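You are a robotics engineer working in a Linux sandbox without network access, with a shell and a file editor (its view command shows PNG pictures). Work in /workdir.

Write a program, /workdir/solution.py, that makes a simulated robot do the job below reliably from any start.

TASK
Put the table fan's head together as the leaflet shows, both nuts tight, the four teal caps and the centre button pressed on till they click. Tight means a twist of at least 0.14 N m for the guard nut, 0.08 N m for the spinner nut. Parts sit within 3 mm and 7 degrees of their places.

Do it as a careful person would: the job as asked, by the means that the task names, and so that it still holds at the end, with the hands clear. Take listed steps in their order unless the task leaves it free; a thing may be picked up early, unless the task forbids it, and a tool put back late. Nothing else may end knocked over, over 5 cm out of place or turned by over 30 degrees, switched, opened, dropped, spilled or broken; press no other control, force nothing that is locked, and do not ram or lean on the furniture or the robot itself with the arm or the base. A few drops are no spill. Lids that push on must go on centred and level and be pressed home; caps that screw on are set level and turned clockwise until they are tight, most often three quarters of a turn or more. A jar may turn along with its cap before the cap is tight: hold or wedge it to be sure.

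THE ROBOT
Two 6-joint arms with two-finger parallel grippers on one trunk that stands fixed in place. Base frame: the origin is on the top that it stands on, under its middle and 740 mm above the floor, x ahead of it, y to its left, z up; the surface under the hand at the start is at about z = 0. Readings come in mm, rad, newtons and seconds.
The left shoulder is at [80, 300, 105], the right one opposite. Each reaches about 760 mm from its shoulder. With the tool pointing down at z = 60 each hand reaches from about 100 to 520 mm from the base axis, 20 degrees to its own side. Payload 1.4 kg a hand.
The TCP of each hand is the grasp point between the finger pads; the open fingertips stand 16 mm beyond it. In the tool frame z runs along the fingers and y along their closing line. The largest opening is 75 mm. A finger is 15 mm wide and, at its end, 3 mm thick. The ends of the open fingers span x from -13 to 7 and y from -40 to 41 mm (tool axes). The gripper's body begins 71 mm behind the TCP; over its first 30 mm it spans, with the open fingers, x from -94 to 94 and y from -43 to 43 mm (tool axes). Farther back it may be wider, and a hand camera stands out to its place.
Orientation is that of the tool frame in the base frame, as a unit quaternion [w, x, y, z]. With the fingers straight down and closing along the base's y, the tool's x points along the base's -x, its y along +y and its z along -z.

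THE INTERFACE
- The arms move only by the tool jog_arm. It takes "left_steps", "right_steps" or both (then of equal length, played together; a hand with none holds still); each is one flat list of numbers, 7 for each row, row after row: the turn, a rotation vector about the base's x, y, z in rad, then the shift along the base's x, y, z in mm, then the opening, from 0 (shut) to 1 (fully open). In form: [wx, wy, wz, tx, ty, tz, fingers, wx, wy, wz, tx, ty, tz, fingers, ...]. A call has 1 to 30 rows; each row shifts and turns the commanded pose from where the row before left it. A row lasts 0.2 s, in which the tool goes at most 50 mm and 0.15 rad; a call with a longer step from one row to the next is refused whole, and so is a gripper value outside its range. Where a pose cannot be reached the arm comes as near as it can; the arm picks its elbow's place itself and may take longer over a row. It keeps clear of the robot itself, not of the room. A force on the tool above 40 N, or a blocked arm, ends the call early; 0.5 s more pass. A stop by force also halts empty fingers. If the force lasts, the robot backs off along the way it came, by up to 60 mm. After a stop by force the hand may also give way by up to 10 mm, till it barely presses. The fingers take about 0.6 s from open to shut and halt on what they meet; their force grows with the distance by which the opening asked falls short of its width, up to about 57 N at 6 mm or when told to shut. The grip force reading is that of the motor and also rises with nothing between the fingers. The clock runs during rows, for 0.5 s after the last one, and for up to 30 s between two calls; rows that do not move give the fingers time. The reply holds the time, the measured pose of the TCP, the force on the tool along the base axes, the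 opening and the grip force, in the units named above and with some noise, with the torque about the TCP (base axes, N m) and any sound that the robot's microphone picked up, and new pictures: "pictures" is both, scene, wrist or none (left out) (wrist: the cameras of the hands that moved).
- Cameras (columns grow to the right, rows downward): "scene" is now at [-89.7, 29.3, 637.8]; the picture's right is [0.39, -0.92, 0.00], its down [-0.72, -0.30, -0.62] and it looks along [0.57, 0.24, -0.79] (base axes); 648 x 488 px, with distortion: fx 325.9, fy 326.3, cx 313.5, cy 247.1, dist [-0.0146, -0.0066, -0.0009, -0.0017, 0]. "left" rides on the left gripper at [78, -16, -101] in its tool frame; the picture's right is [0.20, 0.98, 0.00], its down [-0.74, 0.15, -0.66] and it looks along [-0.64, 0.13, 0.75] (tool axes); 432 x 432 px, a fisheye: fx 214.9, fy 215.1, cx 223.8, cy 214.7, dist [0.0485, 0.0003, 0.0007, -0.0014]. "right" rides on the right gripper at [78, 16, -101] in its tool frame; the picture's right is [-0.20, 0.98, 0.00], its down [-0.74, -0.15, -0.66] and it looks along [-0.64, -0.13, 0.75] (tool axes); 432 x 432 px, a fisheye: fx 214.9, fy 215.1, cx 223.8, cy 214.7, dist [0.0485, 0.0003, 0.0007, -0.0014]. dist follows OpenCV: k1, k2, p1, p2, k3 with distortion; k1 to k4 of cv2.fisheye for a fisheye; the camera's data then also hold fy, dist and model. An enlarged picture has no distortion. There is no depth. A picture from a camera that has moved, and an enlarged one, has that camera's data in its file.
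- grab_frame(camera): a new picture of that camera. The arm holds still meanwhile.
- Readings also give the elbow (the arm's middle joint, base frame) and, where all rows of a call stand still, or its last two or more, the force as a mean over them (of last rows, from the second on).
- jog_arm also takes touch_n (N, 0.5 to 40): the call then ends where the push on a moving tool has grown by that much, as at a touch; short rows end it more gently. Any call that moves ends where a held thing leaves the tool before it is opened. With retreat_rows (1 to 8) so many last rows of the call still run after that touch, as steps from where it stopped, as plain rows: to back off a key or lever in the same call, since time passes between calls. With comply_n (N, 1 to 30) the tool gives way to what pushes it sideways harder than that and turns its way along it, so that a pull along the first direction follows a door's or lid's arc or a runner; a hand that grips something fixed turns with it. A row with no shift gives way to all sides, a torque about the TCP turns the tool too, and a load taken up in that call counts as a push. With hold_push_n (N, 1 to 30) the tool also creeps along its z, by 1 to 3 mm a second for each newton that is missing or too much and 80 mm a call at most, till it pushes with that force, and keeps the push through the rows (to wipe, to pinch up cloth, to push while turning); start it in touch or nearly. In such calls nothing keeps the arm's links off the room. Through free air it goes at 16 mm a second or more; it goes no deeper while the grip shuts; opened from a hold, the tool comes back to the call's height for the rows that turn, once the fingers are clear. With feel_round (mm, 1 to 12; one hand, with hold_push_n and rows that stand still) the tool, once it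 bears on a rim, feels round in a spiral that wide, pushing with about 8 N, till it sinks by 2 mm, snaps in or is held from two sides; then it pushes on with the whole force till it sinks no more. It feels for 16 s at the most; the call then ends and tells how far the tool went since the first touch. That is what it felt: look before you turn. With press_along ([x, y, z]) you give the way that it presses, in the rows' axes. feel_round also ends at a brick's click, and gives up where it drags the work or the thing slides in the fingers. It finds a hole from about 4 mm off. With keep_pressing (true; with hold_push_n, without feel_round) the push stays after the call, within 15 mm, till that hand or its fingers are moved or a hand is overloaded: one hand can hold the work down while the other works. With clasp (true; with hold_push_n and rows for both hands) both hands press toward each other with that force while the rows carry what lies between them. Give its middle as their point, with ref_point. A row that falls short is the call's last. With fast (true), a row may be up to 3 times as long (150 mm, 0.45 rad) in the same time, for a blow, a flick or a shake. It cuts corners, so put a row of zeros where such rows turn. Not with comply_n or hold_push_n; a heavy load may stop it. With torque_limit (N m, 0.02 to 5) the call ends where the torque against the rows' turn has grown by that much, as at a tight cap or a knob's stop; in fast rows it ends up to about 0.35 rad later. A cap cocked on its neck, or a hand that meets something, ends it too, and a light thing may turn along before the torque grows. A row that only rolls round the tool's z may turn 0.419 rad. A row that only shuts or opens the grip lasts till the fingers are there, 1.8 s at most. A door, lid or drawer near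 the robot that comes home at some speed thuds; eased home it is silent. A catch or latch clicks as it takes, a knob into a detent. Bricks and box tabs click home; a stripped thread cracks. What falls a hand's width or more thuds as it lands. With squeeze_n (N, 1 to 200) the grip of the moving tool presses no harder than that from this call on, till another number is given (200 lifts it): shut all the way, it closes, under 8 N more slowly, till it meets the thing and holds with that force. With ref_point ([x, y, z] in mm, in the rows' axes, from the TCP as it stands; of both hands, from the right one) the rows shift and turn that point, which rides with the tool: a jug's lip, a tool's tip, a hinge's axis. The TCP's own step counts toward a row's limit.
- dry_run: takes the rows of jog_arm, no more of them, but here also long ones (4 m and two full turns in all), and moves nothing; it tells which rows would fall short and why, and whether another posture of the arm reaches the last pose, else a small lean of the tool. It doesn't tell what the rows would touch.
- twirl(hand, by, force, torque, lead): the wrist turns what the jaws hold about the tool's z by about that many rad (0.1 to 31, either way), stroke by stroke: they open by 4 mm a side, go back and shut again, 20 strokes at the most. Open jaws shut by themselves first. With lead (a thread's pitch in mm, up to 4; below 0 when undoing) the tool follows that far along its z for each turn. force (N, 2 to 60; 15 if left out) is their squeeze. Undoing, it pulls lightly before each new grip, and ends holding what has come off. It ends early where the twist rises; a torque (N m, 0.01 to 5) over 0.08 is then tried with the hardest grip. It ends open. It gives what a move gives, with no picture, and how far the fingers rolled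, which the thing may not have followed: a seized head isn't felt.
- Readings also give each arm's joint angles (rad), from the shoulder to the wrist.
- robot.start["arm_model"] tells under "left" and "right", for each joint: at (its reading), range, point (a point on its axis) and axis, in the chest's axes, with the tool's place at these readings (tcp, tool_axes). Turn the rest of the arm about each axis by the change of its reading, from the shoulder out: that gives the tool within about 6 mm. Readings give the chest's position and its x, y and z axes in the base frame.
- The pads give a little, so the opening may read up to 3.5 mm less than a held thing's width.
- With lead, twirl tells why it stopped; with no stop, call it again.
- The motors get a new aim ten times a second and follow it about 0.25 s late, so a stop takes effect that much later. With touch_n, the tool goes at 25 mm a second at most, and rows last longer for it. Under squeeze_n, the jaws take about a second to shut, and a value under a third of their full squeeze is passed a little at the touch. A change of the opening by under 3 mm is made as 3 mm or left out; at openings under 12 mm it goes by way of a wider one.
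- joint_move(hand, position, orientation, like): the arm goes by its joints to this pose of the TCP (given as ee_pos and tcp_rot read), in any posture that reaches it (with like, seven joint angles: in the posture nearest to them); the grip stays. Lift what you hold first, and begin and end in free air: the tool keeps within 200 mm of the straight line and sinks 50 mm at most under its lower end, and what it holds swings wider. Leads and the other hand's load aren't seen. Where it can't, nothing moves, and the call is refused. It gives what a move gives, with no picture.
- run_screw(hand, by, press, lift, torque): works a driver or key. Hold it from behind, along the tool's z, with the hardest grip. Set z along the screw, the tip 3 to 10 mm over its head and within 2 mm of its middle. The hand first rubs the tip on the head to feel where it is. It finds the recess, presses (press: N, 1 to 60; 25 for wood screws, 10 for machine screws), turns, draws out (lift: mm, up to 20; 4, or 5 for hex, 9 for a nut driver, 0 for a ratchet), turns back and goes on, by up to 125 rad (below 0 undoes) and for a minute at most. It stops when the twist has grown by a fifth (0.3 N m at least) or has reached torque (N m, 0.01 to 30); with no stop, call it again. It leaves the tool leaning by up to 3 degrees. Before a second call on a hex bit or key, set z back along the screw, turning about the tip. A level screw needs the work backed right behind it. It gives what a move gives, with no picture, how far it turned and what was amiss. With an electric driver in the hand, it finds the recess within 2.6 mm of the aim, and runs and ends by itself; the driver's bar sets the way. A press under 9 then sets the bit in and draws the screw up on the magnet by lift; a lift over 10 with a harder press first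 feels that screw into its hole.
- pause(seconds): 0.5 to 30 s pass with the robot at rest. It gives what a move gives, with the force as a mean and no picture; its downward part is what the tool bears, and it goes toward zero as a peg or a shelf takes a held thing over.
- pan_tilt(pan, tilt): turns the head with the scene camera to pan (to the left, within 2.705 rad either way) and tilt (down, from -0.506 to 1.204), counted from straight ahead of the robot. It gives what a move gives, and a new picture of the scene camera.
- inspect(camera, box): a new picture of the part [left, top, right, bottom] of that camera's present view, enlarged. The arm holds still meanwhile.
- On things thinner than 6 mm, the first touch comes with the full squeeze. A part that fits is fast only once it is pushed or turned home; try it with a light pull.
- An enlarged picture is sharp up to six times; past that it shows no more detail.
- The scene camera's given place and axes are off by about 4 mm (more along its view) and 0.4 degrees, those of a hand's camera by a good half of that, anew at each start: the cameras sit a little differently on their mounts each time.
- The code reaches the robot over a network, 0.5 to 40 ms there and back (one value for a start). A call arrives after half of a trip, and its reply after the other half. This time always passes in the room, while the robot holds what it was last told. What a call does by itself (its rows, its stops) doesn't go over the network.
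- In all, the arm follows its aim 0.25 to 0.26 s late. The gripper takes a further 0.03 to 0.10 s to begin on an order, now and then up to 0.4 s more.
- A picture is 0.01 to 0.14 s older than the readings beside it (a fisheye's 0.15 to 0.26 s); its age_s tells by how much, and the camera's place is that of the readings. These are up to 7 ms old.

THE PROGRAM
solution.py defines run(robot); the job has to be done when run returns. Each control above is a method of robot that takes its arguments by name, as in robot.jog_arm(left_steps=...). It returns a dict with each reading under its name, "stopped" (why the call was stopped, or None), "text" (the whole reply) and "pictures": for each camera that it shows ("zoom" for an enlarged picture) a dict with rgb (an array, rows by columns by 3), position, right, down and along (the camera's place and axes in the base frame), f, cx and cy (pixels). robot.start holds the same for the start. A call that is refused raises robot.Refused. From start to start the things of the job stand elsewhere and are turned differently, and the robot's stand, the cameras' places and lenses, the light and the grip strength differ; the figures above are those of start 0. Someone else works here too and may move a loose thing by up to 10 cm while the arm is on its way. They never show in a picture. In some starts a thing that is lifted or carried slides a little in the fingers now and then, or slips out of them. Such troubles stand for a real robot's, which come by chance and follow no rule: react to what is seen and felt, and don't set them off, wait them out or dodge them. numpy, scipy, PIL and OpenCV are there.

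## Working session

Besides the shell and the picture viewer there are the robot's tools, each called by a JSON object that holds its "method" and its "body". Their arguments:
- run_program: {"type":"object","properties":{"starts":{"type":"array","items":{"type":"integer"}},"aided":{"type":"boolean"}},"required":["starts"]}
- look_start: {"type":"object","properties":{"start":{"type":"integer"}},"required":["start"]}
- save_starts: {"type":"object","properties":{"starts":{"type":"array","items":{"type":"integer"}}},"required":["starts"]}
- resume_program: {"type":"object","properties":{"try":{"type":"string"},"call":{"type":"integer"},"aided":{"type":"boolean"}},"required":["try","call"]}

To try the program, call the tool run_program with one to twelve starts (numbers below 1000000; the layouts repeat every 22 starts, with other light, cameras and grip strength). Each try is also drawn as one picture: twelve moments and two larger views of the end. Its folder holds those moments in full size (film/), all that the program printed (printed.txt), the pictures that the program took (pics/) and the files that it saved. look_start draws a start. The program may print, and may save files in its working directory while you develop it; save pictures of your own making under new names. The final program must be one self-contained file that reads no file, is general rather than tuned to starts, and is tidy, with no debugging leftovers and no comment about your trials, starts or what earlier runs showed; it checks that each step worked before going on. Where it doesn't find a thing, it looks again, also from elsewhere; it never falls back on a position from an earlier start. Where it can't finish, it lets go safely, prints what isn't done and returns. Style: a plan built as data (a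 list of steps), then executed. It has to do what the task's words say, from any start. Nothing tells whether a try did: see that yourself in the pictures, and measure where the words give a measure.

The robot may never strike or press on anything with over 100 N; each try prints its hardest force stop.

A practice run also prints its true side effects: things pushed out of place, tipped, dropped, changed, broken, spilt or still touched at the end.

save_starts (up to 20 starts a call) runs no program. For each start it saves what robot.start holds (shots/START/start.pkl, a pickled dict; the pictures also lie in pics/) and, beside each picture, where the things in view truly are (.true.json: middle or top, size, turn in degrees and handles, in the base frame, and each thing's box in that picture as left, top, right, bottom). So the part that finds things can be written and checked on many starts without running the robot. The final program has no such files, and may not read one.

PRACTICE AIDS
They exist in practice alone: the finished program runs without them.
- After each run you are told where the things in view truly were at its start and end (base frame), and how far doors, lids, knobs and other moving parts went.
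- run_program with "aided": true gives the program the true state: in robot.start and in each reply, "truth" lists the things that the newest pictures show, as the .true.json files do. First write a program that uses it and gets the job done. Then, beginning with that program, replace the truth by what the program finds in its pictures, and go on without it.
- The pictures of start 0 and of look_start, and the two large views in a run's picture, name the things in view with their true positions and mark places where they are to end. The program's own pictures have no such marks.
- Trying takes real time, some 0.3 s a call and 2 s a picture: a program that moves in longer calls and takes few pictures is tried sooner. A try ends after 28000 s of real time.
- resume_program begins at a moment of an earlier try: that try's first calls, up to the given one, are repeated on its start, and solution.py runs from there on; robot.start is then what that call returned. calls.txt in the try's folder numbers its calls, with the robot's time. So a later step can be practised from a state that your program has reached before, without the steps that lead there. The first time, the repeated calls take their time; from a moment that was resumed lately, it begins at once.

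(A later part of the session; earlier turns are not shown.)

```bash
cd /workdir/dev; cat j_fit.py n_plan.py x_debug.py dv.py
```

```text
# ---------------------------------------------------------------- fitting parts

HOST = (1.5, 1.5, 1.5, 0.01, 0.01, 0.02)
STROKE, STROKE_LEAN, NUT_GRIP, PITCH = 56 * DEG, 30 * DEG, 4.2, 1.0


class Fitter(Handler):
    """Sets parts on their seats, screws them tight and presses them home."""

    def seen_seat(self, seat, close):
        """The seat's pose as it shows from here, in a picture of its host and in the close one."""
        host = seat.host
        fit, view = self.sight(host, 3, HOST)
        if fit.quality < 0.35:
            fit, view = self.sight(host, 7, np.multiply(HOST, 2))
        if fit.quality < 0.35:
            say(' host lost', f'{fit.quality:.2f}')
            return seat.at
        fit = refine([view, close or view], host.kind.mesh, fit.at, host.at, HOST, self.screens(host), (3, 2))
        say(' host', f'{fit.quality:.2f}', gap(fit.at, host.at) * K6)
        host.local = host.local @ upright((0, 0, 0), 0.5 * yaw_of(inverse(host.at) @ fit.at))
        return fit.at @ seat.local

    def line_up(self, seat, angle, rise, within=0.6, tries=4):
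        """Brings the held part, turned by the angle, over its seat by sight; gives its pose on the seat."""
        for attempt in range(tries + 1):
            home = self.seen_seat(seat, self.check_hold()) @ upright((0, 0, 0), angle)
            if not seat.keyed:
                home = home @ upright((0, 0, 0), yaw_of(inverse(home) @ self.held.at))
            miss = gap(home @ pose(rise * UP), self.held.at)
            say(' miss', miss * K6)
            if attempt == tries or math.hypot(*miss[:2]) < within and abs(miss[2]) < 2.5 and np.linalg.norm(miss[3:]) < 1.5 * DEG:
                return home
            self.hand.settle(home @ pose(rise * UP) @ inverse(self.in_hand), 0.6 * within, 2.0, 3)

    def height_over(self, seat):
        """How high the held part shows over its seat."""
        home = self.seen_seat(seat, self.check_hold())
        say(' over', carry(inverse(home), self.held.place))
        return carry(inverse(home), self.held.place)[2]

    def lower(self, seat, home, end, passed):
        """Lowers the held part to a height over its seat, feeling round where it sticks; tells whether it got below passed."""
        hand = self.hand

        def tool(aside=(0, 0, 0), angle=0.0):
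            return home @ upright(end * UP + aside, angle) @ inverse(self.in_hand)

        way = between(hand.at, tool())
        hand.follow(way + [tool()], 4.0, [0] * len(way) + [seat.push], after=2)
        for radius in (1.5, 2.5, 3.5):
            state(self, ' lowered')
            if self.height_over(seat) < passed:
                return True
            circle = [tool(radius * heading(angle), seat.keyed * radius * DEG * math.sin(1.5 * angle)) for angle in np.arange(17) * 45 * DEG]
            hand.follow(circle + [tool()], 8.0, [0.7 * seat.push] * 18, after=2)
        return self.height_over(seat) < passed

    def set_on(self, part, seat):
        """Takes the part and lets it down on its seat; it stays in the fingers."""
        if self.held is not part:
            self.take(part, seat)
        angle = self.bring(seat)
        for gate, within in seat.gates[:-1]:
            self.line_up(seat, angle, gate + 6, within)
        gate, within = seat.gates[-1]
        end = max(gate - 4, seat.rest)
        for _ in range(3):
            home = self.line_up(seat, angle, gate + 4.5, within)
            self.hand.trim()
            if self.lower(seat, home, end, (gate + end) / 2) and (end == seat.rest or self.lower(seat, home, seat.rest, seat.rest + 1.2)):
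                return
            self.ease()
            self.hand.glide(home @ pose((gate + 4.5) * UP) @ inverse(self.in_hand), 6.0)
        raise Trouble(f"the {part.kind.name} does not go on")

    def ease(self):
        """Takes the push off."""
        self.hand.follow([self.hand.at], 10.0)

    def seen_on(self, part, seat):
        """Where the part, with the fingers off it, shows in its seat's frame; None if it does not show."""
        kind = part.kind
        fit, view = self.sight(part, 4, HELD, [part.at] if kind.radius > 30 else turned(part.at, kind, 3))
        if fit.quality < 0.8 * LOOKS[kind].trusted:
            say(' on', kind.name, 'lost', f'{fit.quality:.2f}')
            return None
        there = inverse(self.seen_seat(seat, view)) @ fit.at
        say(' on', kind.name, f'{fit.quality:.2f}', there[:3, 3], f'tilt {tilt_of(there) / DEG:.1f} yaw {yaw_of(there) / DEG:.1f}')
        return there

    def confirm(self, part, seat, height=0.0):
        """Checks by sight that the part lies straight and at most that high over its seat; from then on it goes with its host."""
        there = self.seen_on(part, seat)
        if there is None:
            raise Trouble(f"the {part.kind.name} does not show on its seat")
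        if np.linalg.norm(there[:2, 3]) > 2.5 or there[2, 3] > height + 1.4 or tilt_of(there) > 4 * DEG:
            part.at = seat.at @ there
            raise Trouble(f"the {part.kind.name} does not sit right")
        seat.receive(part, height, yaw_of(there))

    def slip_on(self, part, seat):
        """Puts on a part that lies on its seat by its weight."""
        self.set_on(part, seat)
        self.ease()
        self.release()
        self.confirm(part, seat)

    def arc(self, point, end, lean=STROKE_LEAN):
        """Poses that swing the fingertips about the upright through the point, to the end azimuth or as far as the arm gets."""
        poses, joints, start = [], self.hand.joints, stance_of(self.hand.at)[0]
        for azimuth in np.linspace(start, end, 1 + math.ceil(abs(end - start) / 0.135 + 1e-6))[1:]:
            joints = self.arm.solve(gripping(point, azimuth, lean), joints, 0.01)
            if joints is None:
                break
            poses.append(gripping(point, azimuth, lean))
        return poses

    def start_thread(self, nut, seat):
        """Sets the nut on its thread and turns it till it holds against a light pull."""
        hand, bearing = self.hand, self.arm.bearing(seat.at[:3, 3])
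        self.set_on(nut, seat)
        for _ in range(3):
            point, (azimuth, lean) = hand.tip, stance_of(hand.at)
            poses = [hand.at] + self.arc(point, bearing - STROKE, lean)
            hand.follow(poses, 20.0, [3.0] * len(poses))
            state(self, ' started')
            self.ease()
            low = hand.at
            hand.follow([low], 10.0, [-1.3], after=2)
            state(self, ' pulled')
            caught = hand.at[2, 3] - low[2, 3] < 3
            hand.follow([low] + ([] if caught else self.arc(point, azimuth, lean)), 20.0)
            if caught:
                self.release()
                seat.receive(nut, seat.rest)
                return
        raise Trouble(f"the {nut.kind.name} does not catch its thread")

    def screw(self, nut, seat, twist):
        """Runs the nut down its thread, stroke by stroke, and tightens it with the twist (N m)."""
        hand, bearing, opening = self.hand, self.arm.bearing(nut.place), GRIPS[nut.kind].width + 13
        height, stiff, hand.opening = (inverse(seat.at) @ nut.at)[2, 3], False, opening
        azimuth = np.clip(stance_of(hand.at)[0], bearing - 40 * DEG, bearing + 40 * DEG)
        self.travel(gripping(nut.place + 20 * UP, azimuth, STROKE_LEAN))
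        hand.settle(gripping(nut.place + NUT_GRIP * UP, azimuth, STROKE_LEAN), 1.5, 2.0)
        for stroke in range(45):
            point, hand.opening = seat.at[:3, 3] + (height + NUT_GRIP) * UP, opening
            hand.follow(self.arc(point, bearing + STROKE), 30.0, before=1)
            if stiff or stroke % 4 == 0:
                hand.trim(0.5)
                there = self.seen_on(nut, seat)
                height = height if there is None else max(there[2, 3], 0.0)
            if stiff and height < 1.3:
                if self.tighten(point, twist):
                    hand.set_fingers(opening)
                    self.rise(22)
                    seat.receive(nut)
                    return
                stiff = False
            else:
                hand.opening = 0.0
                hand.follow(self.arc(point, bearing - STROKE), 30.0, before=1, after=2, squeeze_n=14, torque_limit=0.6 * twist)
                state(self, f' stroke {stroke}')
                stiff, height = bool(hand.stopped), max(0.0, height - PITCH * STROKE / math.pi)
            seat.receive(nut, height)
        raise Trouble(f"the {nut.kind.name} does not get tight")

    def tighten(self, point, twist):
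        """Turns on in small steps till the twist has twice been felt; tells whether it was."""
        hand, felt = self.hand, 0
        hand.set_fingers(0, squeeze_n=35)
        azimuth = stance_of(hand.at)[0]
        for step in range(1, 26):
            hand.follow([gripping(point, azimuth - step * 4 * DEG, STROKE_LEAN)], 10.0, after=2)
            felt = felt + 1 if hand.moment[2] > twist else 0
            say('  twist', step * 4, f'{(azimuth - stance_of(hand.at)[0]) / DEG:.1f}', hand.moment, hand.width)
            if felt == 2:
                break
        self.ease()
        return felt == 2

    def push_home(self, most):
        """Pushes straight down, harder and harder up to most (N), till a click is heard; tells whether one was."""
        hand, start = self.hand, self.hand.at
        for push in np.arange(7, most, 2.0):
            if not hand.has_clicked():
                hand.follow([shifted(start, (hand.at[2, 3] - start[2, 3] - 0.5) * UP)], 6.0, [push], after=3)
                state(self, f' push {push}')
        hand.follow([start], 10.0)
        return hand.has_clicked()

    def snap_on(self, part, seat, most):
        """Sets the part on and presses it till it clicks: first in the fingers, and failing that with their tips."""
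        hand = self.hand
        if part.host is None:
            hand.sounds.clear()
            self.set_on(part, seat)
            clicked = self.push_home(most)
            self.release()
            if clicked:
                self.seen_on(part, seat)
                seat.receive(part)
                return
            self.confirm(part, seat, seat.rest)
        self.press_top(part, seat, most + 4)

    def press_top(self, part, seat, most):
        hand, top = self.hand, carry(part.at, part.kind.height * UP)
        points, rings = self.bulk.points(0), rings_of(self.others(part))
        tools = [gripping(top, self.arm.bearing(top) + swing * DEG, lean) for swing in range(-60, 61, 15) for lean in LEANS[4:]]
        ways = best_first((self.merit(tool, 12, points, rings), tool) for tool in tools)
        if not ways:
            raise Trouble(f"no way to press the {part.kind.name}")
        hand.opening = 0.0
        self.travel(shifted(ways[0][1], 12 * UP))
        fit, _ = self.sight(part, 4, HELD)
        if fit.quality < 0.8 * LOOKS[part.kind].trusted:
            raise Trouble(f"the {part.kind.name} does not show on its seat")
        tool = shifted(ways[0][1], fit.at[:3, 3] - part.place)
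        hand.settle(shifted(tool, 4 * UP), 1.0, 2.0)
        hand.follow([tool, tool], 4.0, [0, 3.0], after=2)
        clicked = self.push_home(most)
        self.rise(22)
        there = self.seen_on(part, seat)
        if not clicked and (there is None or there[2, 3] > seat.rest / 3):
            raise Trouble(f"the {part.kind.name} does not click")
        seat.receive(part)

    def recover(self):
        """Brings things into a known state after a step has gone wrong."""
        hand, part = self.hand, self.held
        hand.rest()
        self.ease()
        if part is not None and not self.has_hold():
            part.at, self.held = pose(np.r_[(hand.at @ self.in_hand)[:2, 3], BOARD]), None
            hand.set_fingers(GRIPS[part.kind].opening)
            self.rise(30)
            self.search(part)
        elif part is None:
            hand.set_fingers(hand.width + 10)
            self.rise(22)

    def withdraw(self):
        """Puts down what is still held and takes the hand clear of the fan."""
        if self.has_hold():
            self.move_aside(self.held)
        next(self.charts(LOOKOUTS[-1:] + LOOKOUTS), None)


# ---------------------------------------------------------------- the job

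GUARD_NUT_TWIST, SPINNER_NUT_TWIST = 0.33, 0.22


def preparation(fitter):
    return [
        ("find the housing", fitter.find_housing),
        ("learn the arm's errors", fitter.calibrate),
        ("find the parts", fitter.survey),
        ("clear the way for the guards", fitter.clear_the_way),
    ]


def assembly(fitter):
    """The leaflet's steps, each as its name, its action and that action's arguments."""
    housing, caps = fitter.housing, fitter.all_of(CAP)
    rear, guard_nut, spacer, propeller, spinner, front, button = (
        fitter.all_of(kind)[0] for kind in (REAR_GUARD, GUARD_NUT, SPACER, PROPELLER, SPINNER_NUT, FRONT_GUARD, BUTTON))
    collar = Seat(housing, 65 * UP, [(50, 3.0), (12, 0.6)], rest=6.0, swing=45)
    shaft_end = Seat(housing, 107 * UP, [(8, 0.6)], rest=6.4, swing=45)
    return [
        ("put the rear guard on", fitter.slip_on, rear,
         Seat(housing, REAR_GUARD_FOOT * UP, [(53, 2.5), (15, 1.2), (2.5, 0.4)], push=1.0, keyed=True)),
        ("start the guard nut", fitter.start_thread, guard_nut, collar),
        ("tighten the guard nut", fitter.screw, guard_nut, collar, GUARD_NUT_TWIST),
        ("put the spacer on", fitter.slip_on, spacer, Seat(housing, 77 * UP, [(38, 0.6)], push=2.0)),
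        ("put the propeller on", fitter.slip_on, propeller, Seat(housing, 87 * UP, [(28, 0.6)], push=2.0)),
        ("start the spinner nut", fitter.start_thread, spinner, shaft_end),
        ("tighten the spinner nut", fitter.screw, spinner, shaft_end, SPINNER_NUT_TWIST),
        ("put the front guard on", fitter.slip_on, front, Seat(rear, FRONT_GUARD_FOOT * UP, [(14, 0.6)], push=2.0, keyed=True)),
        *[(f"press cap {number} on", fitter.snap_on, cap, Seat(rear, pin + 37 * UP, [(11, 0.6)], rest=1.4), 18)
          for number, (cap, pin) in enumerate(zip(caps, PIN_PLACES), 1)],
        ("press the centre button on", fitter.snap_on, button, Seat(front, 36.6 * UP, [(5.4, 0.6)], rest=1.4), 28),
    ]


def execute(fitter, steps, tries=4):
    """Does the steps in their order, each one again where it goes wrong; gives the names of those that are not done."""
    for number, (name, action, *arguments) in enumerate(steps):
        for attempt in range(tries):
            try:
                begin(fitter, name)
                if attempt:
                    fitter.recover()
                action(*arguments)
                break
            except (Trouble, fitter.robot.Refused) as trouble:
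                print(f"{name}: {trouble}")
        else:
            return [step[0] for step in steps[number:]]
    return []


def run(robot):
    fitter = Fitter(robot)
    undone = execute(fitter, preparation(fitter))
    undone = undone + ["put the head together"] if undone else execute(fitter, assembly(fitter))
    undone += execute(fitter, [("take the hand clear", fitter.withdraw)])
    print("Not done: " + "; ".join(undone) if undone else "The fan's head is put together.")

import os, pickle, time, sys, types, glob, traceback, builtins
np.set_printoptions(formatter={'float': lambda v: f'{v:.2f}'}, linewidth=200)
K6 = np.array([1, 1, 1, 1 / DEG, 1 / DEG, 1 / DEG])
SHOWN = [0]; LOG = open('log.txt', 'w', buffering=1); T0 = time.time(); CURRENT = []
def say(*a): builtins.print(f'[{SHOWN[0]}]', *a, file=LOG)
def print(*a): builtins.print(f'[{SHOWN[0]}]', *a); say('!!', *a)
def show(view, items, name, fit=None, screens=()):
    os.makedirs('dbg', exist_ok=True); SHOWN[0] += 1
    names = {id(k.mesh): k.name for k in globals().values() if isinstance(k, Kind)}
    ref = lambda items: [(names.get(id(m), 2 * m.points[:, 1].__abs__().min()), a) for m, a in items]
    pickle.dump(dict(jpg=cv2.imencode('.jpg', view.rgb, [1, 97])[1], camera=view.camera, focal=view.focal, middle=view.middle, fisheye=view.fisheye,
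                     name=name + (f' q{fit.quality:.2f} n{fit.count}' if fit else ''), items=ref(items), screens=ref(screens), truth=CURRENT[:]), open(f'dbg/{SHOWN[0]:03d}.pkl', 'wb'))
class Counter:
    def __init__(s, robot, n=0): s.r, s.n, s.start, s.Refused = robot, n, robot.start, robot.Refused
    def __getattr__(s, k):
        f = getattr(s.r, k)
        def g(**kw):
            s.n += 1; r = f(**kw)
            if k in ('inspect', 'grab_frame'): CURRENT[:] = r.get('truth') or []
            if k in ('jog_arm', 'pause'):
                extra = [l[:110] for l in r['text'].split('\n') if l[:4] not in ('left', 'righ', 'ches', 'head', '') and l[:2] != 't:']
                if extra: say('   >>', extra)
            return r
        return g
def _module():
    m = types.ModuleType(__name__); m.__dict__.update(globals()); sys.modules[__name__] = m
class _P(pickle.Pickler):
    def persistent_id(s, o):
        if isinstance(o, Kind): return ('kind', o.name)
        if isinstance(o, Counter): return ('robot', '')
        if isinstance(o, HandBulk): return ('bulk', '')
class _U(pickle.Unpickler):
    def find_class(s, m, n):
        return globals()[n] if m in ('<run_path>', '__main__') else super().find_class(m, n)
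    def persistent_load(s, p):
        return s.robot if p[0] == 'robot' else HandBulk() if p[0] == 'bulk' else {k.name: k for k in globals().values() if isinstance(k, Kind)}[p[1]]
def begin(b, name):
    b.hand.reply = dict(t=b.hand.reply['t'], left_gripper_force=0); os.makedirs('ck', exist_ok=True)
    _module(); _P(open(f'ck/{b.robot.n}.pkl', 'wb')).dump((b, b.robot.n, name)); say('==', name, 'call', b.robot.n, f't{b.hand.reply["t"]:.0f} wall{time.time() - T0:.0f} cpu{time.process_time():.0f}')
def restore(robot, run, call):
    _module(); u = _U(open(f'/workdir/runs/{run}/ck/{call}.pkl', 'rb')); u.robot = Counter(robot)
    b, u.robot.n, name = u.load()
    return b, name
def state(b, tag=''):
    h = b.hand; az, ln = stance_of(h.at)
    say(f'{tag} t{h.reply["t"]:.0f} tip', carry(h.at, TIP), f'az{az / DEG:.1f} lean{ln / DEG:.1f} w{h.width} g{h.reply["left_gripper_force"]}', 'F', h.force, 'M', h.moment)
_run = run
def run(robot):
    try: _run(Counter(robot))
    except Exception: print(traceback.format_exc()[-700:])
    say('== end', f'wall{time.time() - T0:.0f} cpu{time.process_time():.0f}')
def resume(robot, name, call, last=None):
    b, step = restore(robot, name, call)
    steps = preparation(b); names = [s[0] for s in steps]
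    if step in names:
        if execute(b, steps[names.index(step):]): return
        step = None
    steps = assembly(b); names = [s[0] for s in steps]
    print(execute(b, steps[names.index(step) if step else 0:names.index(last) + 1 if last else None]))
    if not last: b.withdraw()
# usage: dv.py run cols scale numbers...   (a-b ranges allowed; run:number for others)
exec(open('/workdir/dev/tools.py').read())
KN={k.name:k for k in list(globals().values()) if isinstance(k,Kind)}
def rv(run,n):
    d=pickle.load(open(f'/workdir/runs/{run}/dbg/{n:03d}.pkl','rb'))
    v=View(dict(rgb=cv2.imdecode(d['jpg'],1),f=d['focal'][0],fy=d['focal'][1],cx=d['middle'][0],cy=d['middle'][1],model='fisheye' if d['fisheye'] else '',dist=d['fisheye']),d['camera'])
    un=lambda L:[(KN[m].mesh if isinstance(m,str) else finger_mesh(m),a) for m,a in L]
    v.name=f'{run[4:]} {n} '+d['name']; v.items=un(d['items']); v.screens=un(d['screens']); return v
if __name__=='__main__':
    run,cols,k=sys.argv[1],int(sys.argv[2]),float(sys.argv[3]); ims=[]
    for a in sys.argv[4:]:
        if ':' in a: run,a=a.split(':')
        a=[int(x) for x in a.split('-')]
        for n in range(a[0],a[-1]+1):
            v=rv(run,n); ims.append(draw(v,v.items,k*432/max(v.size),v.screens))
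    sheet(ims,cols)
```

```bash
cd /workdir/runs; cut -c1-170 032_start5/log.txt | grep -v "^\[[0-9]*\] spot\|  lying" | sed -n 1,260p
```

```text
[0] == find the housing call 2 t1 wall1 cpu0
[2] housing 0.76 0.76 [538.00 106.00 11.00] [519.53 100.10 26.50] 2.61443270213471
[2] == learn the arm's errors call 7 t4 wall5 cpu1
[4] fingers 0.61 [-3.13 0.59 4.34]
[5]  cal 0.72 [4.57 -4.21 9.95 -1.73 -2.58 0.03]
[6]  cal 0.75 [-7.67 -6.91 -0.20 -0.78 0.39 -0.42]
[7]  cal 0.78 [0.45 -0.46 0.33 0.21 0.05 0.04]
[8]  cal 0.71 [2.05 -0.67 1.01 -0.61 -0.04 0.04]
[9]  cal 0.72 [0.36 -0.63 0.74 -0.01 -0.18 -0.05]
[10]  cal 0.68 [-0.25 -1.08 -0.31 -0.12 0.09 0.06]
[11]  cal 0.83 [-0.40 0.43 0.43 0.14 0.28 -0.04]
[12]  cal 0.72 [1.02 0.80 -0.02 -0.00 -0.04 0.25]
[13]  cal 0.79 [0.26 0.02 0.48 -0.06 -0.08 0.08]
[13] == find the parts call 46 t32 wall34 cpu3
[50] == clear the way for the guards call 83 t52 wall69 cpu10
[50] aside guard nut [467.34 194.67 11.29] [430.00 262.00 11.00]
[50] way guard nut merit 32.8 [-59.48 30.00]
[54]  down t64 tip [468.53 195.58 12.79] az-59.6 lean30.0 w53.5 g0.0 F [0.70 -0.60 -0.20] M [0.00 0.00 0.03]
[54]  shut t66 tip [468.77 195.57 14.36] az-59.5 lean30.1 w38.9 g27.8 F [-0.16 -0.28 -0.24] M [-0.01 -0.01 0.03]
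[55]  held 0.56 [0.37 -0.88 0.37 -0.36 -0.33 -0.14] 38.9
[56]  held 0.51 [0.49 0.11 -0.16 0.20 -0.42 0.05] 38.9
[56]  put t76 tip [427.38 262.27 14.73] az-5.7 lean28.6 w38.9 g28.6 F [-0.30 0.00 0.80] M [-0.01 -0.02 -0.03]
[56]  open t76 tip [426.99 262.24 14.34] az-5.7 lean28.6 w52.9 g0.1 F [-0.05 0.11 0.31] M [0.02 -0.04 0.01]
[58] == put the rear guard on call 110 t78 wall101 cpu14
[58] way rear guard merit 33.8 [-13.06 41.00]
[62]  down t91 tip [638.42 165.56 45.21] az-13.2 lean41.2 w28.0 g0.0 F [0.30 0.00 0.30] M [0.00 0.00 0.02]
[62]  shut t92 tip [637.27 165.73 46.03] az-13.2 lean40.8 w4.8 g58.0 F [-0.19 0.23 -0.26] M [0.03 0.02 -0.01]
[63]  held 0.71 [-0.30 0.37 0.39 -0.08 0.31 0.54] 4.8
[64]  held 0.59 [0.05 0.17 0.08 -0.08 0.13 0.04] 4.6
[65]  host 0.75 [-0.01 -0.81 0.28 -0.12 -0.21 0.02]
[65]  miss [5.81 -3.73 5.05 -0.70 -1.76 0.13]
[66]  held 0.59 [-0.01 -0.02 0.06 0.00 -0.03 0.02] 4.6
[67]  host 0.72 [0.14 -0.71 0.20 -0.03 -0.18 -0.12]
[67]  miss [-0.24 0.60 -0.34 0.18 0.09 -0.17]
[68]  held 0.60 [-0.01 0.07 0.03 0.01 0.02 0.08] 4.6
[69]  host 0.71 [0.16 -0.70 0.26 -0.01 -0.22 -0.05]
[69]  miss [-0.14 0.48 -38.32 0.19 0.04 -0.23]
[70]  held 0.56 [0.05 0.01 -0.04 -0.01 -0.01 -0.14] 4.6
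[71]  host 0.71 [0.79 0.96 -0.04 -0.02 -0.21 0.18]
[71]  miss [0.15 1.66 0.53 0.01 0.19 0.29]
[72]  held 0.58 [-0.08 -0.01 0.00 -0.03 0.00 0.22] 4.6
[73]  host 0.72 [0.32 0.36 0.01 0.03 -0.18 0.09]
[73]  miss [0.03 -0.28 -0.93 0.19 -0.05 -0.26]
[74]  held 0.55 [-0.10 -0.01 0.01 0.02 0.02 -0.03] 4.6
[75]  host 0.72 [0.34 0.36 -0.04 0.04 -0.16 0.03]
[75]  miss [0.21 -0.28 -14.99 0.19 -0.05 -0.24]
[77]  held 0.50 [0.06 -0.11 0.03 -0.01 -0.05 -0.14] 4.6
[78]  host 0.69 [0.72 -0.08 0.41 -0.03 -0.19 0.03]
[78]  miss [0.91 -0.05 0.95 -0.03 -0.02 0.34]
[79]  held 0.51 [-0.04 0.04 -0.06 0.03 0.01 0.17] 4.6
[80]  host 0.71 [0.95 0.33 0.18 -0.03 -0.19 0.11]
[80]  miss [-0.72 0.51 -0.53 -0.01 -0.03 -0.20]
[81]  held 0.53 [-0.04 0.08 -0.01 0.00 0.05 -0.05] 4.6
[82]  host 0.68 [0.87 0.84 0.28 -0.03 -0.11 0.06]
[82]  miss [0.31 0.53 -0.36 0.02 -0.00 0.10]
[83]  held 0.51 [0.09 -0.06 0.01 -0.04 -0.04 -0.05] 4.6
[84]  host 0.69 [0.96 1.10 0.26 -0.02 -0.11 0.03]
[84]  miss [0.04 0.38 -0.38 0.06 0.02 0.15]
[84]  lowered t124 tip [434.30 172.88 111.14] az-12.2 lean41.7 w4.6 g58.1 F [-0.59 0.19 1.31] M [-0.05 -0.01 -0.02]
[85]  held 0.54 [0.04 0.03 -0.04 -0.00 0.05 0.07] 4.6
[86]  host 0.69 [0.11 -0.15 -0.29 -0.06 -0.17 -0.11]
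[86]  over [1.37 0.57 3.17]
[86]  lowered t128 tip [434.12 173.59 108.87] az-12.5 lean41.3 w4.6 g58.0 F [0.29 0.04 0.67] M [0.03 0.01 -0.01]
[87]  held 0.57 [0.02 0.01 0.00 -0.07 0.03 0.02] 4.6
[88]  host 0.68 [0.34 0.49 -0.08 -0.02 -0.11 -0.02]
[88]  over [0.27 0.31 0.24]
[88]  open t130 tip [435.25 172.78 110.12] az-12.4 lean41.8 w27.6 g0.1 F [-0.41 0.16 -0.45] M [0.01 0.03 0.00]
[90]  host 0.63 [-0.06 -0.11 0.06 0.07 -0.11 -0.13]
[90]  on rear guard 0.60 [0.19 0.06 0.54] tilt 0.1 yaw -0.3
[90] == start the guard nut call 181 t132 wall194 cpu20
[90] way guard nut merit 32.8 [-5.92 30.00]
[94]  down t141 tip [427.75 262.50 14.63] az-5.7 lean30.0 w52.6 g0.0 F [-1.40 0.60 -0.40] M [-0.01 -0.07 0.00]
[94]  shut t143 tip [427.38 262.81 13.45] az-5.7 lean30.0 w38.9 g25.8 F [-0.22 -0.31 0.28] M [0.05 0.01 -0.02]
[95]  held 0.54 [0.62 -0.13 -0.48 -0.06 -0.70 0.15] 38.9
[96]  held 0.45 [0.01 0.08 -0.02 -0.16 -0.11 -0.10] 38.9
[97]  host 0.46 [0.14 0.24 0.21 0.10 0.10 0.08]
[97]  miss [0.18 -1.54 -1.84 0.42 -0.29 -0.00]
[98]  held 0.45 [-0.01 0.06 0.02 0.02 0.02 0.03] 38.9
[99]  host 0.46 [0.14 0.24 0.15 0.07 0.12 0.03]
[99]  miss [0.16 -1.49 -41.42 0.37 -0.30 -0.00]
[100]  held 0.41 [-0.25 -0.32 0.13 -0.03 -0.05 0.15] 38.9
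[101]  host 0.48 [0.63 0.30 -0.31 -0.11 0.16 -0.23]
[101]  miss [0.24 0.58 -1.90 -0.41 0.62 0.00]
[102]  held 0.41 [0.20 0.01 -0.08 -0.15 -0.22 -1.53] 38.9
[103]  host 0.50 [0.47 1.54 -0.19 0.04 0.25 0.20]
[103]  miss [-0.01 0.84 1.13 0.56 0.09 -0.00]
[104]  held 0.40 [-0.13 -0.02 0.05 0.05 0.10 0.59] 38.9
[105]  host 0.49 [0.19 0.65 0.03 0.04 0.22 -0.13]
[105]  miss [-0.32 -1.14 -0.53 -0.22 -0.10 0.00]
[106]  held 0.42 [-0.19 -0.08 0.15 0.11 -0.00 0.59] 38.9
[107]  host 0.49 [0.06 -0.26 -0.17 0.03 0.13 0.00]
[107]  miss [-0.25 -0.65 -0.64 -0.25 -0.06 0.00]
[107]  lowered t167 tip [499.75 109.86 83.54] az22.0 lean29.0 w38.9 g26.7 F [-1.34 0.99 1.04] M [-0.19 -0.14 0.00]
[108]  held 0.43 [0.02 -0.13 0.03 0.07 -0.66 0.32] 38.9
[109]  host 0.63 [0.05 0.47 -0.79 -0.04 0.27 0.05]
[109]  over [0.43 0.24 5.68]
[109]  lowered t170 tip [499.56 109.51 83.59] az21.7 lean28.3 w38.9 g26.6 F [-0.02 0.03 2.80] M [-0.03 0.06 -0.01]
[110]  held 0.47 [0.25 -0.02 -0.06 0.11 -0.85 0.04] 38.9
[111]  host 0.61 [-0.08 0.31 -0.75 0.09 0.30 -0.13]
[111]  over [0.53 0.17 5.64]
[111]  started t174 tip [500.39 110.39 82.89] az-79.3 lean28.3 w38.9 g27.0 F [-2.80 0.60 1.50] M [-0.01 -0.26 0.04]
[111]  pulled t176 tip [500.50 110.05 84.28] az-79.4 lean28.4 w38.9 g26.8 F [-1.42 0.59 -2.51] M [0.03 -0.16 0.03]
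[111]  open t178 tip [500.40 109.82 83.68] az-79.4 lean28.8 w52.9 g0.0 F [-0.60 0.28 -0.09] M [0.02 -0.03 -0.01]
[111] == tighten the guard nut call 236 t180 wall260 cpu24
[113]  host 0.52 [0.03 -0.08 -0.33 0.01 0.19 -0.12]
[113]  on guard nut 0.45 [0.38 0.30 5.38] tilt 0.9 yaw -19.1
[113]  stroke 0 t193 tip [500.26 109.95 90.05] az-78.8 lean30.2 w37.9 g11.4 F [-0.84 0.66 -0.09] M [0.03 0.04 0.06]
[113]  stroke 1 t202 tip [500.82 109.55 85.24] az-79.0 lean30.3 w38.2 g13.0 F [-0.10 -0.26 -0.31] M [0.04 0.15 0.03]
[113]  stroke 2 t211 tip [500.42 108.69 86.21] az-78.6 lean30.0 w39.1 g9.3 F [-1.73 0.26 0.01] M [-0.01 0.04 0.02]
[113]  stroke 3 t221 tip [500.77 108.96 85.54] az-78.9 lean30.2 w39.1 g10.5 F [-0.97 0.11 -0.08] M [-0.02 -0.06 0.03]
[115]  host 0.52 [0.16 -0.04 -0.26 -0.04 0.13 0.03]
[115]  on guard nut 0.44 [0.41 0.22 4.26] tilt 0.8 yaw 3.3
[115]  stroke 4 t230 tip [500.38 109.47 85.98] az-79.0 lean29.8 w37.9 g15.4 F [-1.63 0.36 0.38] M [-0.03 -0.09 0.04]
[115]  stroke 5 t240 tip [500.63 109.17 84.16] az-79.0 lean29.6 w38.9 g8.5 F [-1.42 0.64 0.19] M [0.01 -0.05 0.00]
[115]  stroke 6 t249 tip [500.27 109.77 83.34] az-78.8 lean30.0 w39.2 g12.4 F [-0.60 -0.05 0.28] M [0.01 0.13 0.00]
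[115]  stroke 7 t258 tip [500.55 108.49 85.62] az-79.1 lean30.4 w38.1 g13.9 F [-1.28 0.26 -0.08] M [-0.03 0.10 0.00]
[117]  host 0.52 [0.16 0.11 -0.46 0.01 0.19 -0.10]
[117]  on guard nut 0.44 [0.26 0.12 3.11] tilt 0.6 yaw -10.6
[117]  stroke 8 t268 tip [500.47 108.69 83.72] az-78.7 lean30.2 w37.9 g15.8 F [-1.45 0.34 -0.11] M [0.06 0.21 0.07]
[117]  stroke 9 t277 tip [500.31 109.27 81.67] az-79.1 lean29.9 w39.1 g14.3 F [-2.50 0.17 0.07] M [-0.02 -0.18 0.03]
[117]  stroke 10 t286 tip [500.43 109.68 82.22] az-78.9 lean30.0 w39.2 g12.5 F [-1.55 0.02 0.27] M [-0.04 0.13 -0.02]
[117]  stroke 11 t296 tip [500.52 108.80 82.41] az-79.1 lean30.5 w37.9 g14.0 F [-1.28 -0.14 -0.01] M [-0.02 0.04 0.02]
[119]  host 0.53 [0.27 -0.06 -0.36 0.03 0.10 -0.19]
[119]  on guard nut 0.48 [0.38 0.27 1.85] tilt 0.8 yaw 11.4
[119]  stroke 12 t305 tip [500.72 109.01 80.25] az-79.5 lean29.9 w38.6 g13.5 F [-0.70 -0.18 0.16] M [0.03 0.05 0.01]
[119]  stroke 13 t314 tip [500.48 109.76 80.55] az-78.8 lean30.0 w39.2 g13.6 F [-0.23 -0.08 0.12] M [0.02 0.07 0.05]
[119]  stroke 14 t323 tip [500.29 110.67 79.31] az-79.2 lean29.6 w39.1 g11.0 F [-1.86 0.27 0.00] M [0.03 -0.10 -0.03]
[119]  stroke 15 t333 tip [500.59 108.90 80.73] az-78.8 lean30.3 w37.9 g15.6 F [-0.90 -0.02 0.01] M [-0.04 0.15 -0.01]
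[121]  host 0.58 [0.41 0.05 -0.33 0.04 0.01 -0.15]
[121]  on guard nut 0.49 [0.10 -0.03 0.70] tilt 0.2 yaw -4.3
[121]  stroke 16 t342 tip [500.38 110.45 79.46] az-79.0 lean29.8 w39.1 g9.2 F [-2.00 0.05 -0.07] M [0.05 -0.17 0.06]
[121]  stroke 17 t351 tip [500.29 109.57 80.35] az-79.5 lean30.0 w39.2 g12.6 F [-1.79 0.29 -0.14] M [0.01 -0.09 0.00]
[121]  stroke 18 t360 tip [500.15 110.77 78.42] az-79.1 lean29.3 w38.4 g14.0 F [-2.17 0.85 -0.13] M [0.11 -0.17 0.01]
[121]    >> ['stopped in row 7 (left hand): the torque grew by the amount asked; the commanded pose is now the measured one']
[121]  stroke 19 t368 tip [500.24 109.21 77.27] az-5.0 lean29.8 w38.4 g14.5 F [-1.10 1.70 -1.20] M [-0.08 -0.01 -0.09]
[123]  host 0.54 [0.93 0.76 0.08 -0.02 -0.10 -0.05]
[123]  on guard nut 0.59 [0.03 0.16 -0.38] tilt 0.5 yaw 18.8
[123]   twist 4 2.7 [0.17 0.17 0.16] 37.9
[123]   twist 8 6.3 [0.12 0.19 0.19] 37.8
[123]   twist 12 10.0 [0.06 0.08 0.27] 37.7
[123]   twist 16 13.5 [0.03 0.00 0.28] 37.7
[123]   twist 20 17.2 [0.05 0.07 0.33] 37.7
[123]   twist 24 21.0 [-0.05 -0.09 0.38] 37.7
[123]   twist 28 24.7 [-0.18 -0.04 0.38] 37.8
[123] == put the spacer on call 305 t383 wall551 cpu26
[123] way spacer merit 33.5 [-3.79 30.00]
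[125]  down t394 tip [521.45 269.43 22.99] az-3.7 lean29.9 w29.0 g0.0 F [-0.60 -0.50 0.20] M [0.02 -0.01 0.01]
[125]  shut t396 tip [521.24 269.11 22.99] az-3.7 lean29.9 w14.0 g21.8 F [-0.11 0.21 0.11] M [0.04 -0.02 0.00]
[126]  held 0.88 [-0.01 -0.50 0.36 0.06 0.42 -0.42] 14.0
[127]  held 0.83 [-0.14 0.06 0.11 -0.09 -0.10 -0.06] 13.9
[128]  host 0.52 [-0.06 -0.40 -0.25 0.00 0.11 -0.01]
[128]  miss [-0.69 0.16 -3.97 -0.04 0.29 0.00]
[129]  held 0.79 [-0.12 0.01 0.05 -0.08 0.15 -0.06] 13.9
[130]  host 0.47 [0.31 -0.42 -0.64 0.17 -0.03 0.15]
[130]  miss [1.46 0.03 -1.04 0.36 -0.40 -0.00]
[131]  held 0.77 [0.00 -0.01 0.00 -0.07 0.01 -0.05] 13.9
[132]  host 0.47 [-0.02 -0.73 -0.28 0.19 -0.04 0.03]
[132]  miss [-0.27 0.14 0.06 0.14 0.01 0.00]
[132]  lowered t413 tip [502.07 107.46 128.70] az-23.4 lean31.1 w13.9 g21.8 F [0.57 -0.05 4.15] M [-0.01 0.05 0.01]
[133]  held 0.76 [0.01 -0.00 -0.01 0.04 0.03 -0.14] 13.9
[134]  host 0.53 [-0.31 -0.20 -1.04 0.04 0.12 -0.00]
[134]  over [2.80 -1.78 38.30]
[134]  lowered t418 tip [502.11 107.62 128.87] az-23.4 lean31.3 w13.9 g22.0 F [0.10 -0.06 2.59] M [0.02 0.01 -0.01]
[135]  held 0.76 [0.02 -0.00 -0.01 0.02 0.04 -0.13] 13.9
[136]  host 0.50 [-0.18 -0.06 -0.89 0.02 0.09 -0.01]
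[136]  over [2.80 -1.80 38.30]
[136]  lowered t423 tip [502.36 108.14 129.00] az-23.3 lean31.1 w13.9 g20.9 F [1.91 -0.25 3.68] M [0.01 0.01 -0.02]
[137]  held 0.75 [-0.05 0.01 0.02 0.02 0.11 0.04] 13.9
[138]  host 0.54 [-0.04 0.34 -0.67 -0.07 0.08 0.06]
[138]  over [2.86 -1.84 38.24]
[139]  held 0.76 [0.00 0.01 -0.00 0.05 0.05 0.03] 13.9
[140]  host 0.49 [-0.03 0.32 -0.86 0.08 -0.01 0.04]
[140]  over [2.93 -1.75 38.20]
[141]  held 0.79 [0.02 -0.02 -0.01 -0.10 0.04 -0.02] 13.9
[142]  host 0.51 [0.37 0.25 -0.56 0.07 -0.10 -0.02]
[142]  miss [-0.65 1.55 0.56 -0.18 0.31 0.00]
[143]  held 0.77 [0.05 -0.01 -0.03 0.01 0.01 0.27] 13.9
[144]  host 0.50 [0.91 0.69 -0.04 0.11 -0.06 0.10]
[144]  miss [1.37 -0.61 1.78 -0.03 -0.16 -0.00]
[145]  held 0.84 [-0.00 0.04 0.01 0.10 -0.05 0.06] 13.9
[146]  host 0.54 [0.44 0.66 -0.54 0.02 -0.00 0.06]
[146]  miss [-1.09 0.54 -3.27 -0.17 0.20 0.00]
[147]  held 0.84 [-0.02 -0.02 0.01 -0.14 0.02 -0.01] 13.9
[148]  host 0.52 [0.84 0.62 -0.38 -0.09 -0.03 0.03]
[148]  miss [0.17 0.43 -1.41 0.09 0.22 -0.00]
[148]  lowered t444 tip [499.12 111.32 117.46] az-23.7 lean29.9 w13.9 g21.1 F [0.58 -0.36 -0.36] M [0.00 -0.03 0.01]
[149]  held 0.75 [-0.11 0.07 0.06 0.19 0.12 0.00] 13.9
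[150]  host 0.50 [0.69 1.31 -0.72 -0.15 -0.05 -0.24]
[150]  over [-0.97 0.34 26.77]
[150]  lowered t447 tip [499.52 110.95 90.82] az-23.6 lean30.9 w13.9 g21.3 F [0.20 -0.09 3.94] M [0.03 0.06 0.00]
[151]  held 0.72 [0.50 -0.14 -0.22 0.09 -0.05 -0.21] 13.9
[152]  host 0.65 [0.18 0.80 -0.94 -0.19 0.20 0.05]
[152]  over [0.13 0.32 0.12]
[152]  open t449 tip [499.47 110.75 91.34] az-23.6 lean31.5 w28.8 g0.1 F [-0.09 0.09 0.06] M [0.00 0.01 -0.02]
[154]  host 0.58 [0.52 0.08 -0.35 -0.08 -0.19 0.01]
[154]  on spacer 0.74 [0.21 0.37 -0.12] tilt 0.4 yaw -20.1
[154] == put the propeller on call 384 t451 wall660 cpu31
[154] way propeller merit 31.6 [-1.96 41.00]
[158]  down t464 tip [687.19 281.58 22.54] az-1.7 lean41.0 w44.0 g0.0 F [0.40 0.30 0.20] M [0.00 -0.02 -0.02]
[158]  shut t466 tip [687.97 281.58 26.22] az-1.8 lean41.2 w28.3 g34.5 F [-1.51 0.18 0.05] M [0.03 0.00 -0.01]
[159]  held 0.76 [-0.11 0.60 -0.51 -0.14 0.41 0.46] 28.3
[160]  held 0.78 [0.14 -0.02 -0.06 0.06 -0.04 0.09] 28.3
[161]  host 0.41 [0.65 -0.38 -0.20 0.04 -0.18 0.15]
[161]  miss [0.28 -1.32 -0.06 -0.33 -0.74 -0.00]
[162]  held 0.76 [-0.02 0.03 0.01 -0.01 0.00 0.09] 28.3
[163]  host 0.41 [0.28 -0.54 -0.17 0.10 -0.16 0.05]
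[163]  miss [0.06 -0.55 0.26 0.11 0.14 0.00]
[163]  lowered t481 tip [499.37 109.62 134.68] az-22.9 lean41.2 w28.3 g33.9 F [1.38 -0.78 0.13] M [-0.05 -0.01 0.00]
[164]  held 0.75 [0.10 -0.03 -0.00 -0.04 -0.04 0.05] 28.3
[165]  host 0.44 [-0.11 0.24 -0.58 -0.14 -0.04 -0.12]
[165]  over [-0.68 0.09 21.24]
[165]  lowered t484 tip [499.56 109.85 113.24] az-23.2 lean41.4 w28.1 g34.0 F [1.33 -0.75 1.61] M [-0.02 0.01 0.01]
[166]  held 0.80 [-0.07 0.01 -0.05 -0.02 0.06 -0.03] 28.1
[167]  host 0.47 [-0.11 0.47 -0.83 -0.20 0.19 -0.01]
[167]  over [-0.85 0.04 0.00]
[167]  open t486 tip [500.49 109.17 115.81] az-22.9 lean41.8 w44.2 g0.0 F [0.23 -0.17 -0.03] M [-0.03 0.00 0.02]
[169]  host 0.54 [0.41 0.98 -0.15 -0.15 -0.05 -0.07]
[169]  on propeller 0.76 [-0.86 0.16 0.19] tilt 0.2 yaw -73.2
[169] == start the spinner nut call 424 t488 wall724 cpu33
[169] way spinner nut merit 34.0 [-19.05 30.00]
[173]  down t497 tip [285.13 222.45 13.57] az-19.0 lean29.8 w39.2 g0.1 F [-0.40 0.20 0.60] M [-0.04 0.01 0.01]
[173]  shut t498 tip [285.51 222.26 13.37] az-19.1 lean29.9 w24.6 g27.4 F [0.13 0.11 0.29] M [-0.01 0.00 0.02]
[174]  held 0.74 [0.28 -0.21 -0.16 -0.01 0.19 -0.29] 24.6
[175]  held 0.71 [0.10 0.07 -0.05 0.09 -0.03 0.10] 24.6
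[176]  host 0.53 [0.30 0.03 -0.09 0.02 0.11 0.16]
[176]  miss [2.32 2.20 -1.12 -0.50 0.11 0.00]
[177]  held 0.72 [-0.02 -0.01 0.01 0.00 0.02 0.00] 24.6
[178]  host 0.46 [0.71 1.51 0.55 -0.15 0.30 0.08]
[178]  miss [0.58 1.80 1.34 -0.32 -0.05 0.00]
[179]  held 0.71 [0.02 0.01 -0.01 0.02 -0.03 -0.06] 24.6
[180]  host 0.45 [0.83 1.49 0.46 -0.12 0.24 0.15]
[180]  miss [0.20 -0.26 1.34 0.12 0.00 -0.00]
[180]  lowered t515 tip [498.78 110.33 126.77] az20.9 lean29.3 w24.6 g26.3 F [-0.02 -0.27 1.59] M [0.09 -0.02 0.05]
[181]  held 0.72 [0.54 0.21 0.02 -0.01 -0.03 -3.03] 24.6
[182]  host 0.44 [0.22 1.47 0.03 -0.07 0.15 -0.08]
[182]  over [0.03 -0.16 5.87]
[182]  started t519 tip [499.64 110.58 126.53] az-78.8 lean29.3 w24.5 g26.7 F [-0.20 -1.00 0.70] M [-0.03 0.17 0.02]
[182]  pulled t522 tip [500.33 110.51 128.05] az-78.8 lean29.2 w24.5 g25.7 F [-1.95 0.32 -4.11] M [-0.03 -0.08 0.06]
[182]  open t524 tip [499.60 110.39 129.02] az-78.7 lean29.5 w39.5 g0.1 F [0.11 -0.21 -0.29] M [-0.02 0.01 -0.02]
[182] == tighten the spinner nut call 463 t525 wall786 cpu36
[184]  host 0.45 [0.36 -0.41 -0.21 0.10 0.05 -0.15]
[184]  on spinner nut 0.70 [0.02 0.04 6.32] tilt 0.5 yaw 6.9
[184]  stroke 0 t538 tip [500.18 109.04 130.18] az-78.9 lean30.0 w25.1 g13.8 F [-1.72 0.72 -0.34] M [-0.01 0.03 0.01]
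[184]  stroke 1 t547 tip [500.61 109.95 127.68] az-79.0 lean29.8 w25.2 g8.8 F [-1.71 0.78 0.07] M [-0.02 0.00 0.04]
[184]  stroke 2 t556 tip [500.43 109.71 127.73] az-78.7 lean29.9 w24.4 g14.5 F [-0.72 0.03 -0.30] M [-0.04 0.05 0.04]
[184]  stroke 3 t566 tip [500.33 109.69 128.65] az-78.7 lean30.0 w24.9 g14.0 F [0.09 -0.01 1.12] M [-0.02 0.14 0.02]
[186]  host 0.41 [0.24 -0.28 -0.17 0.04 0.02 0.02]
[186]  on spinner nut 0.71 [0.26 0.03 4.77] tilt 0.5 yaw -10.1
[186]  stroke 4 t575 tip [500.14 109.35 126.47] az-78.9 lean29.5 w25.3 g11.2 F [-1.35 0.06 0.28] M [0.03 -0.12 0.00]
[186]  stroke 5 t584 tip [500.73 109.91 125.84] az-78.9 lean30.0 w24.8 g8.1 F [-1.37 0.46 0.31] M [0.05 -0.06 -0.03]
[186]  stroke 6 t594 tip [500.39 109.12 125.44] az-78.8 lean29.7 w24.8 g11.6 F [-1.06 0.40 0.34] M [0.03 0.06 0.01]
[186]  stroke 7 t603 tip [500.33 110.25 125.48] az-78.9 lean29.5 w25.2 g12.6 F [-1.62 0.59 0.30] M [0.02 -0.05 0.00]
[188]  host 0.45 [0.49 -0.28 0.11 0.08 0.03 -0.06]
[188]  on spinner nut 0.67 [0.14 0.07 3.71] tilt 0.2 yaw -19.1
[188]  stroke 8 t612 tip [500.56 109.02 126.18] az-79.2 lean29.8 w24.8 g15.3 F [-2.06 0.65 -1.48] M [0.00 -0.04 0.03]
[188]  stroke 9 t622 tip [499.96 110.60 123.89] az-79.1 lean29.6 w24.6 g10.8 F [-0.11 0.56 0.04] M [0.05 0.05 0.00]
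[188]  stroke 10 t631 tip [499.92 109.44 124.59] az-79.0 lean29.8 w25.1 g12.2 F [0.32 -0.34 1.17] M [0.00 0.11 0.04]
[188]  stroke 11 t640 tip [500.08 110.31 125.70] az-79.0 lean29.8 w25.1 g12.1 F [-2.54 0.91 -0.02] M [0.00 -0.02 -0.02]
[190]  host 0.41 [0.38 -0.10 0.02 0.05 0.07 -0.08]
[190]  on spinner nut 0.73 [0.10 -0.12 2.38] tilt 0.4 yaw -0.4
```

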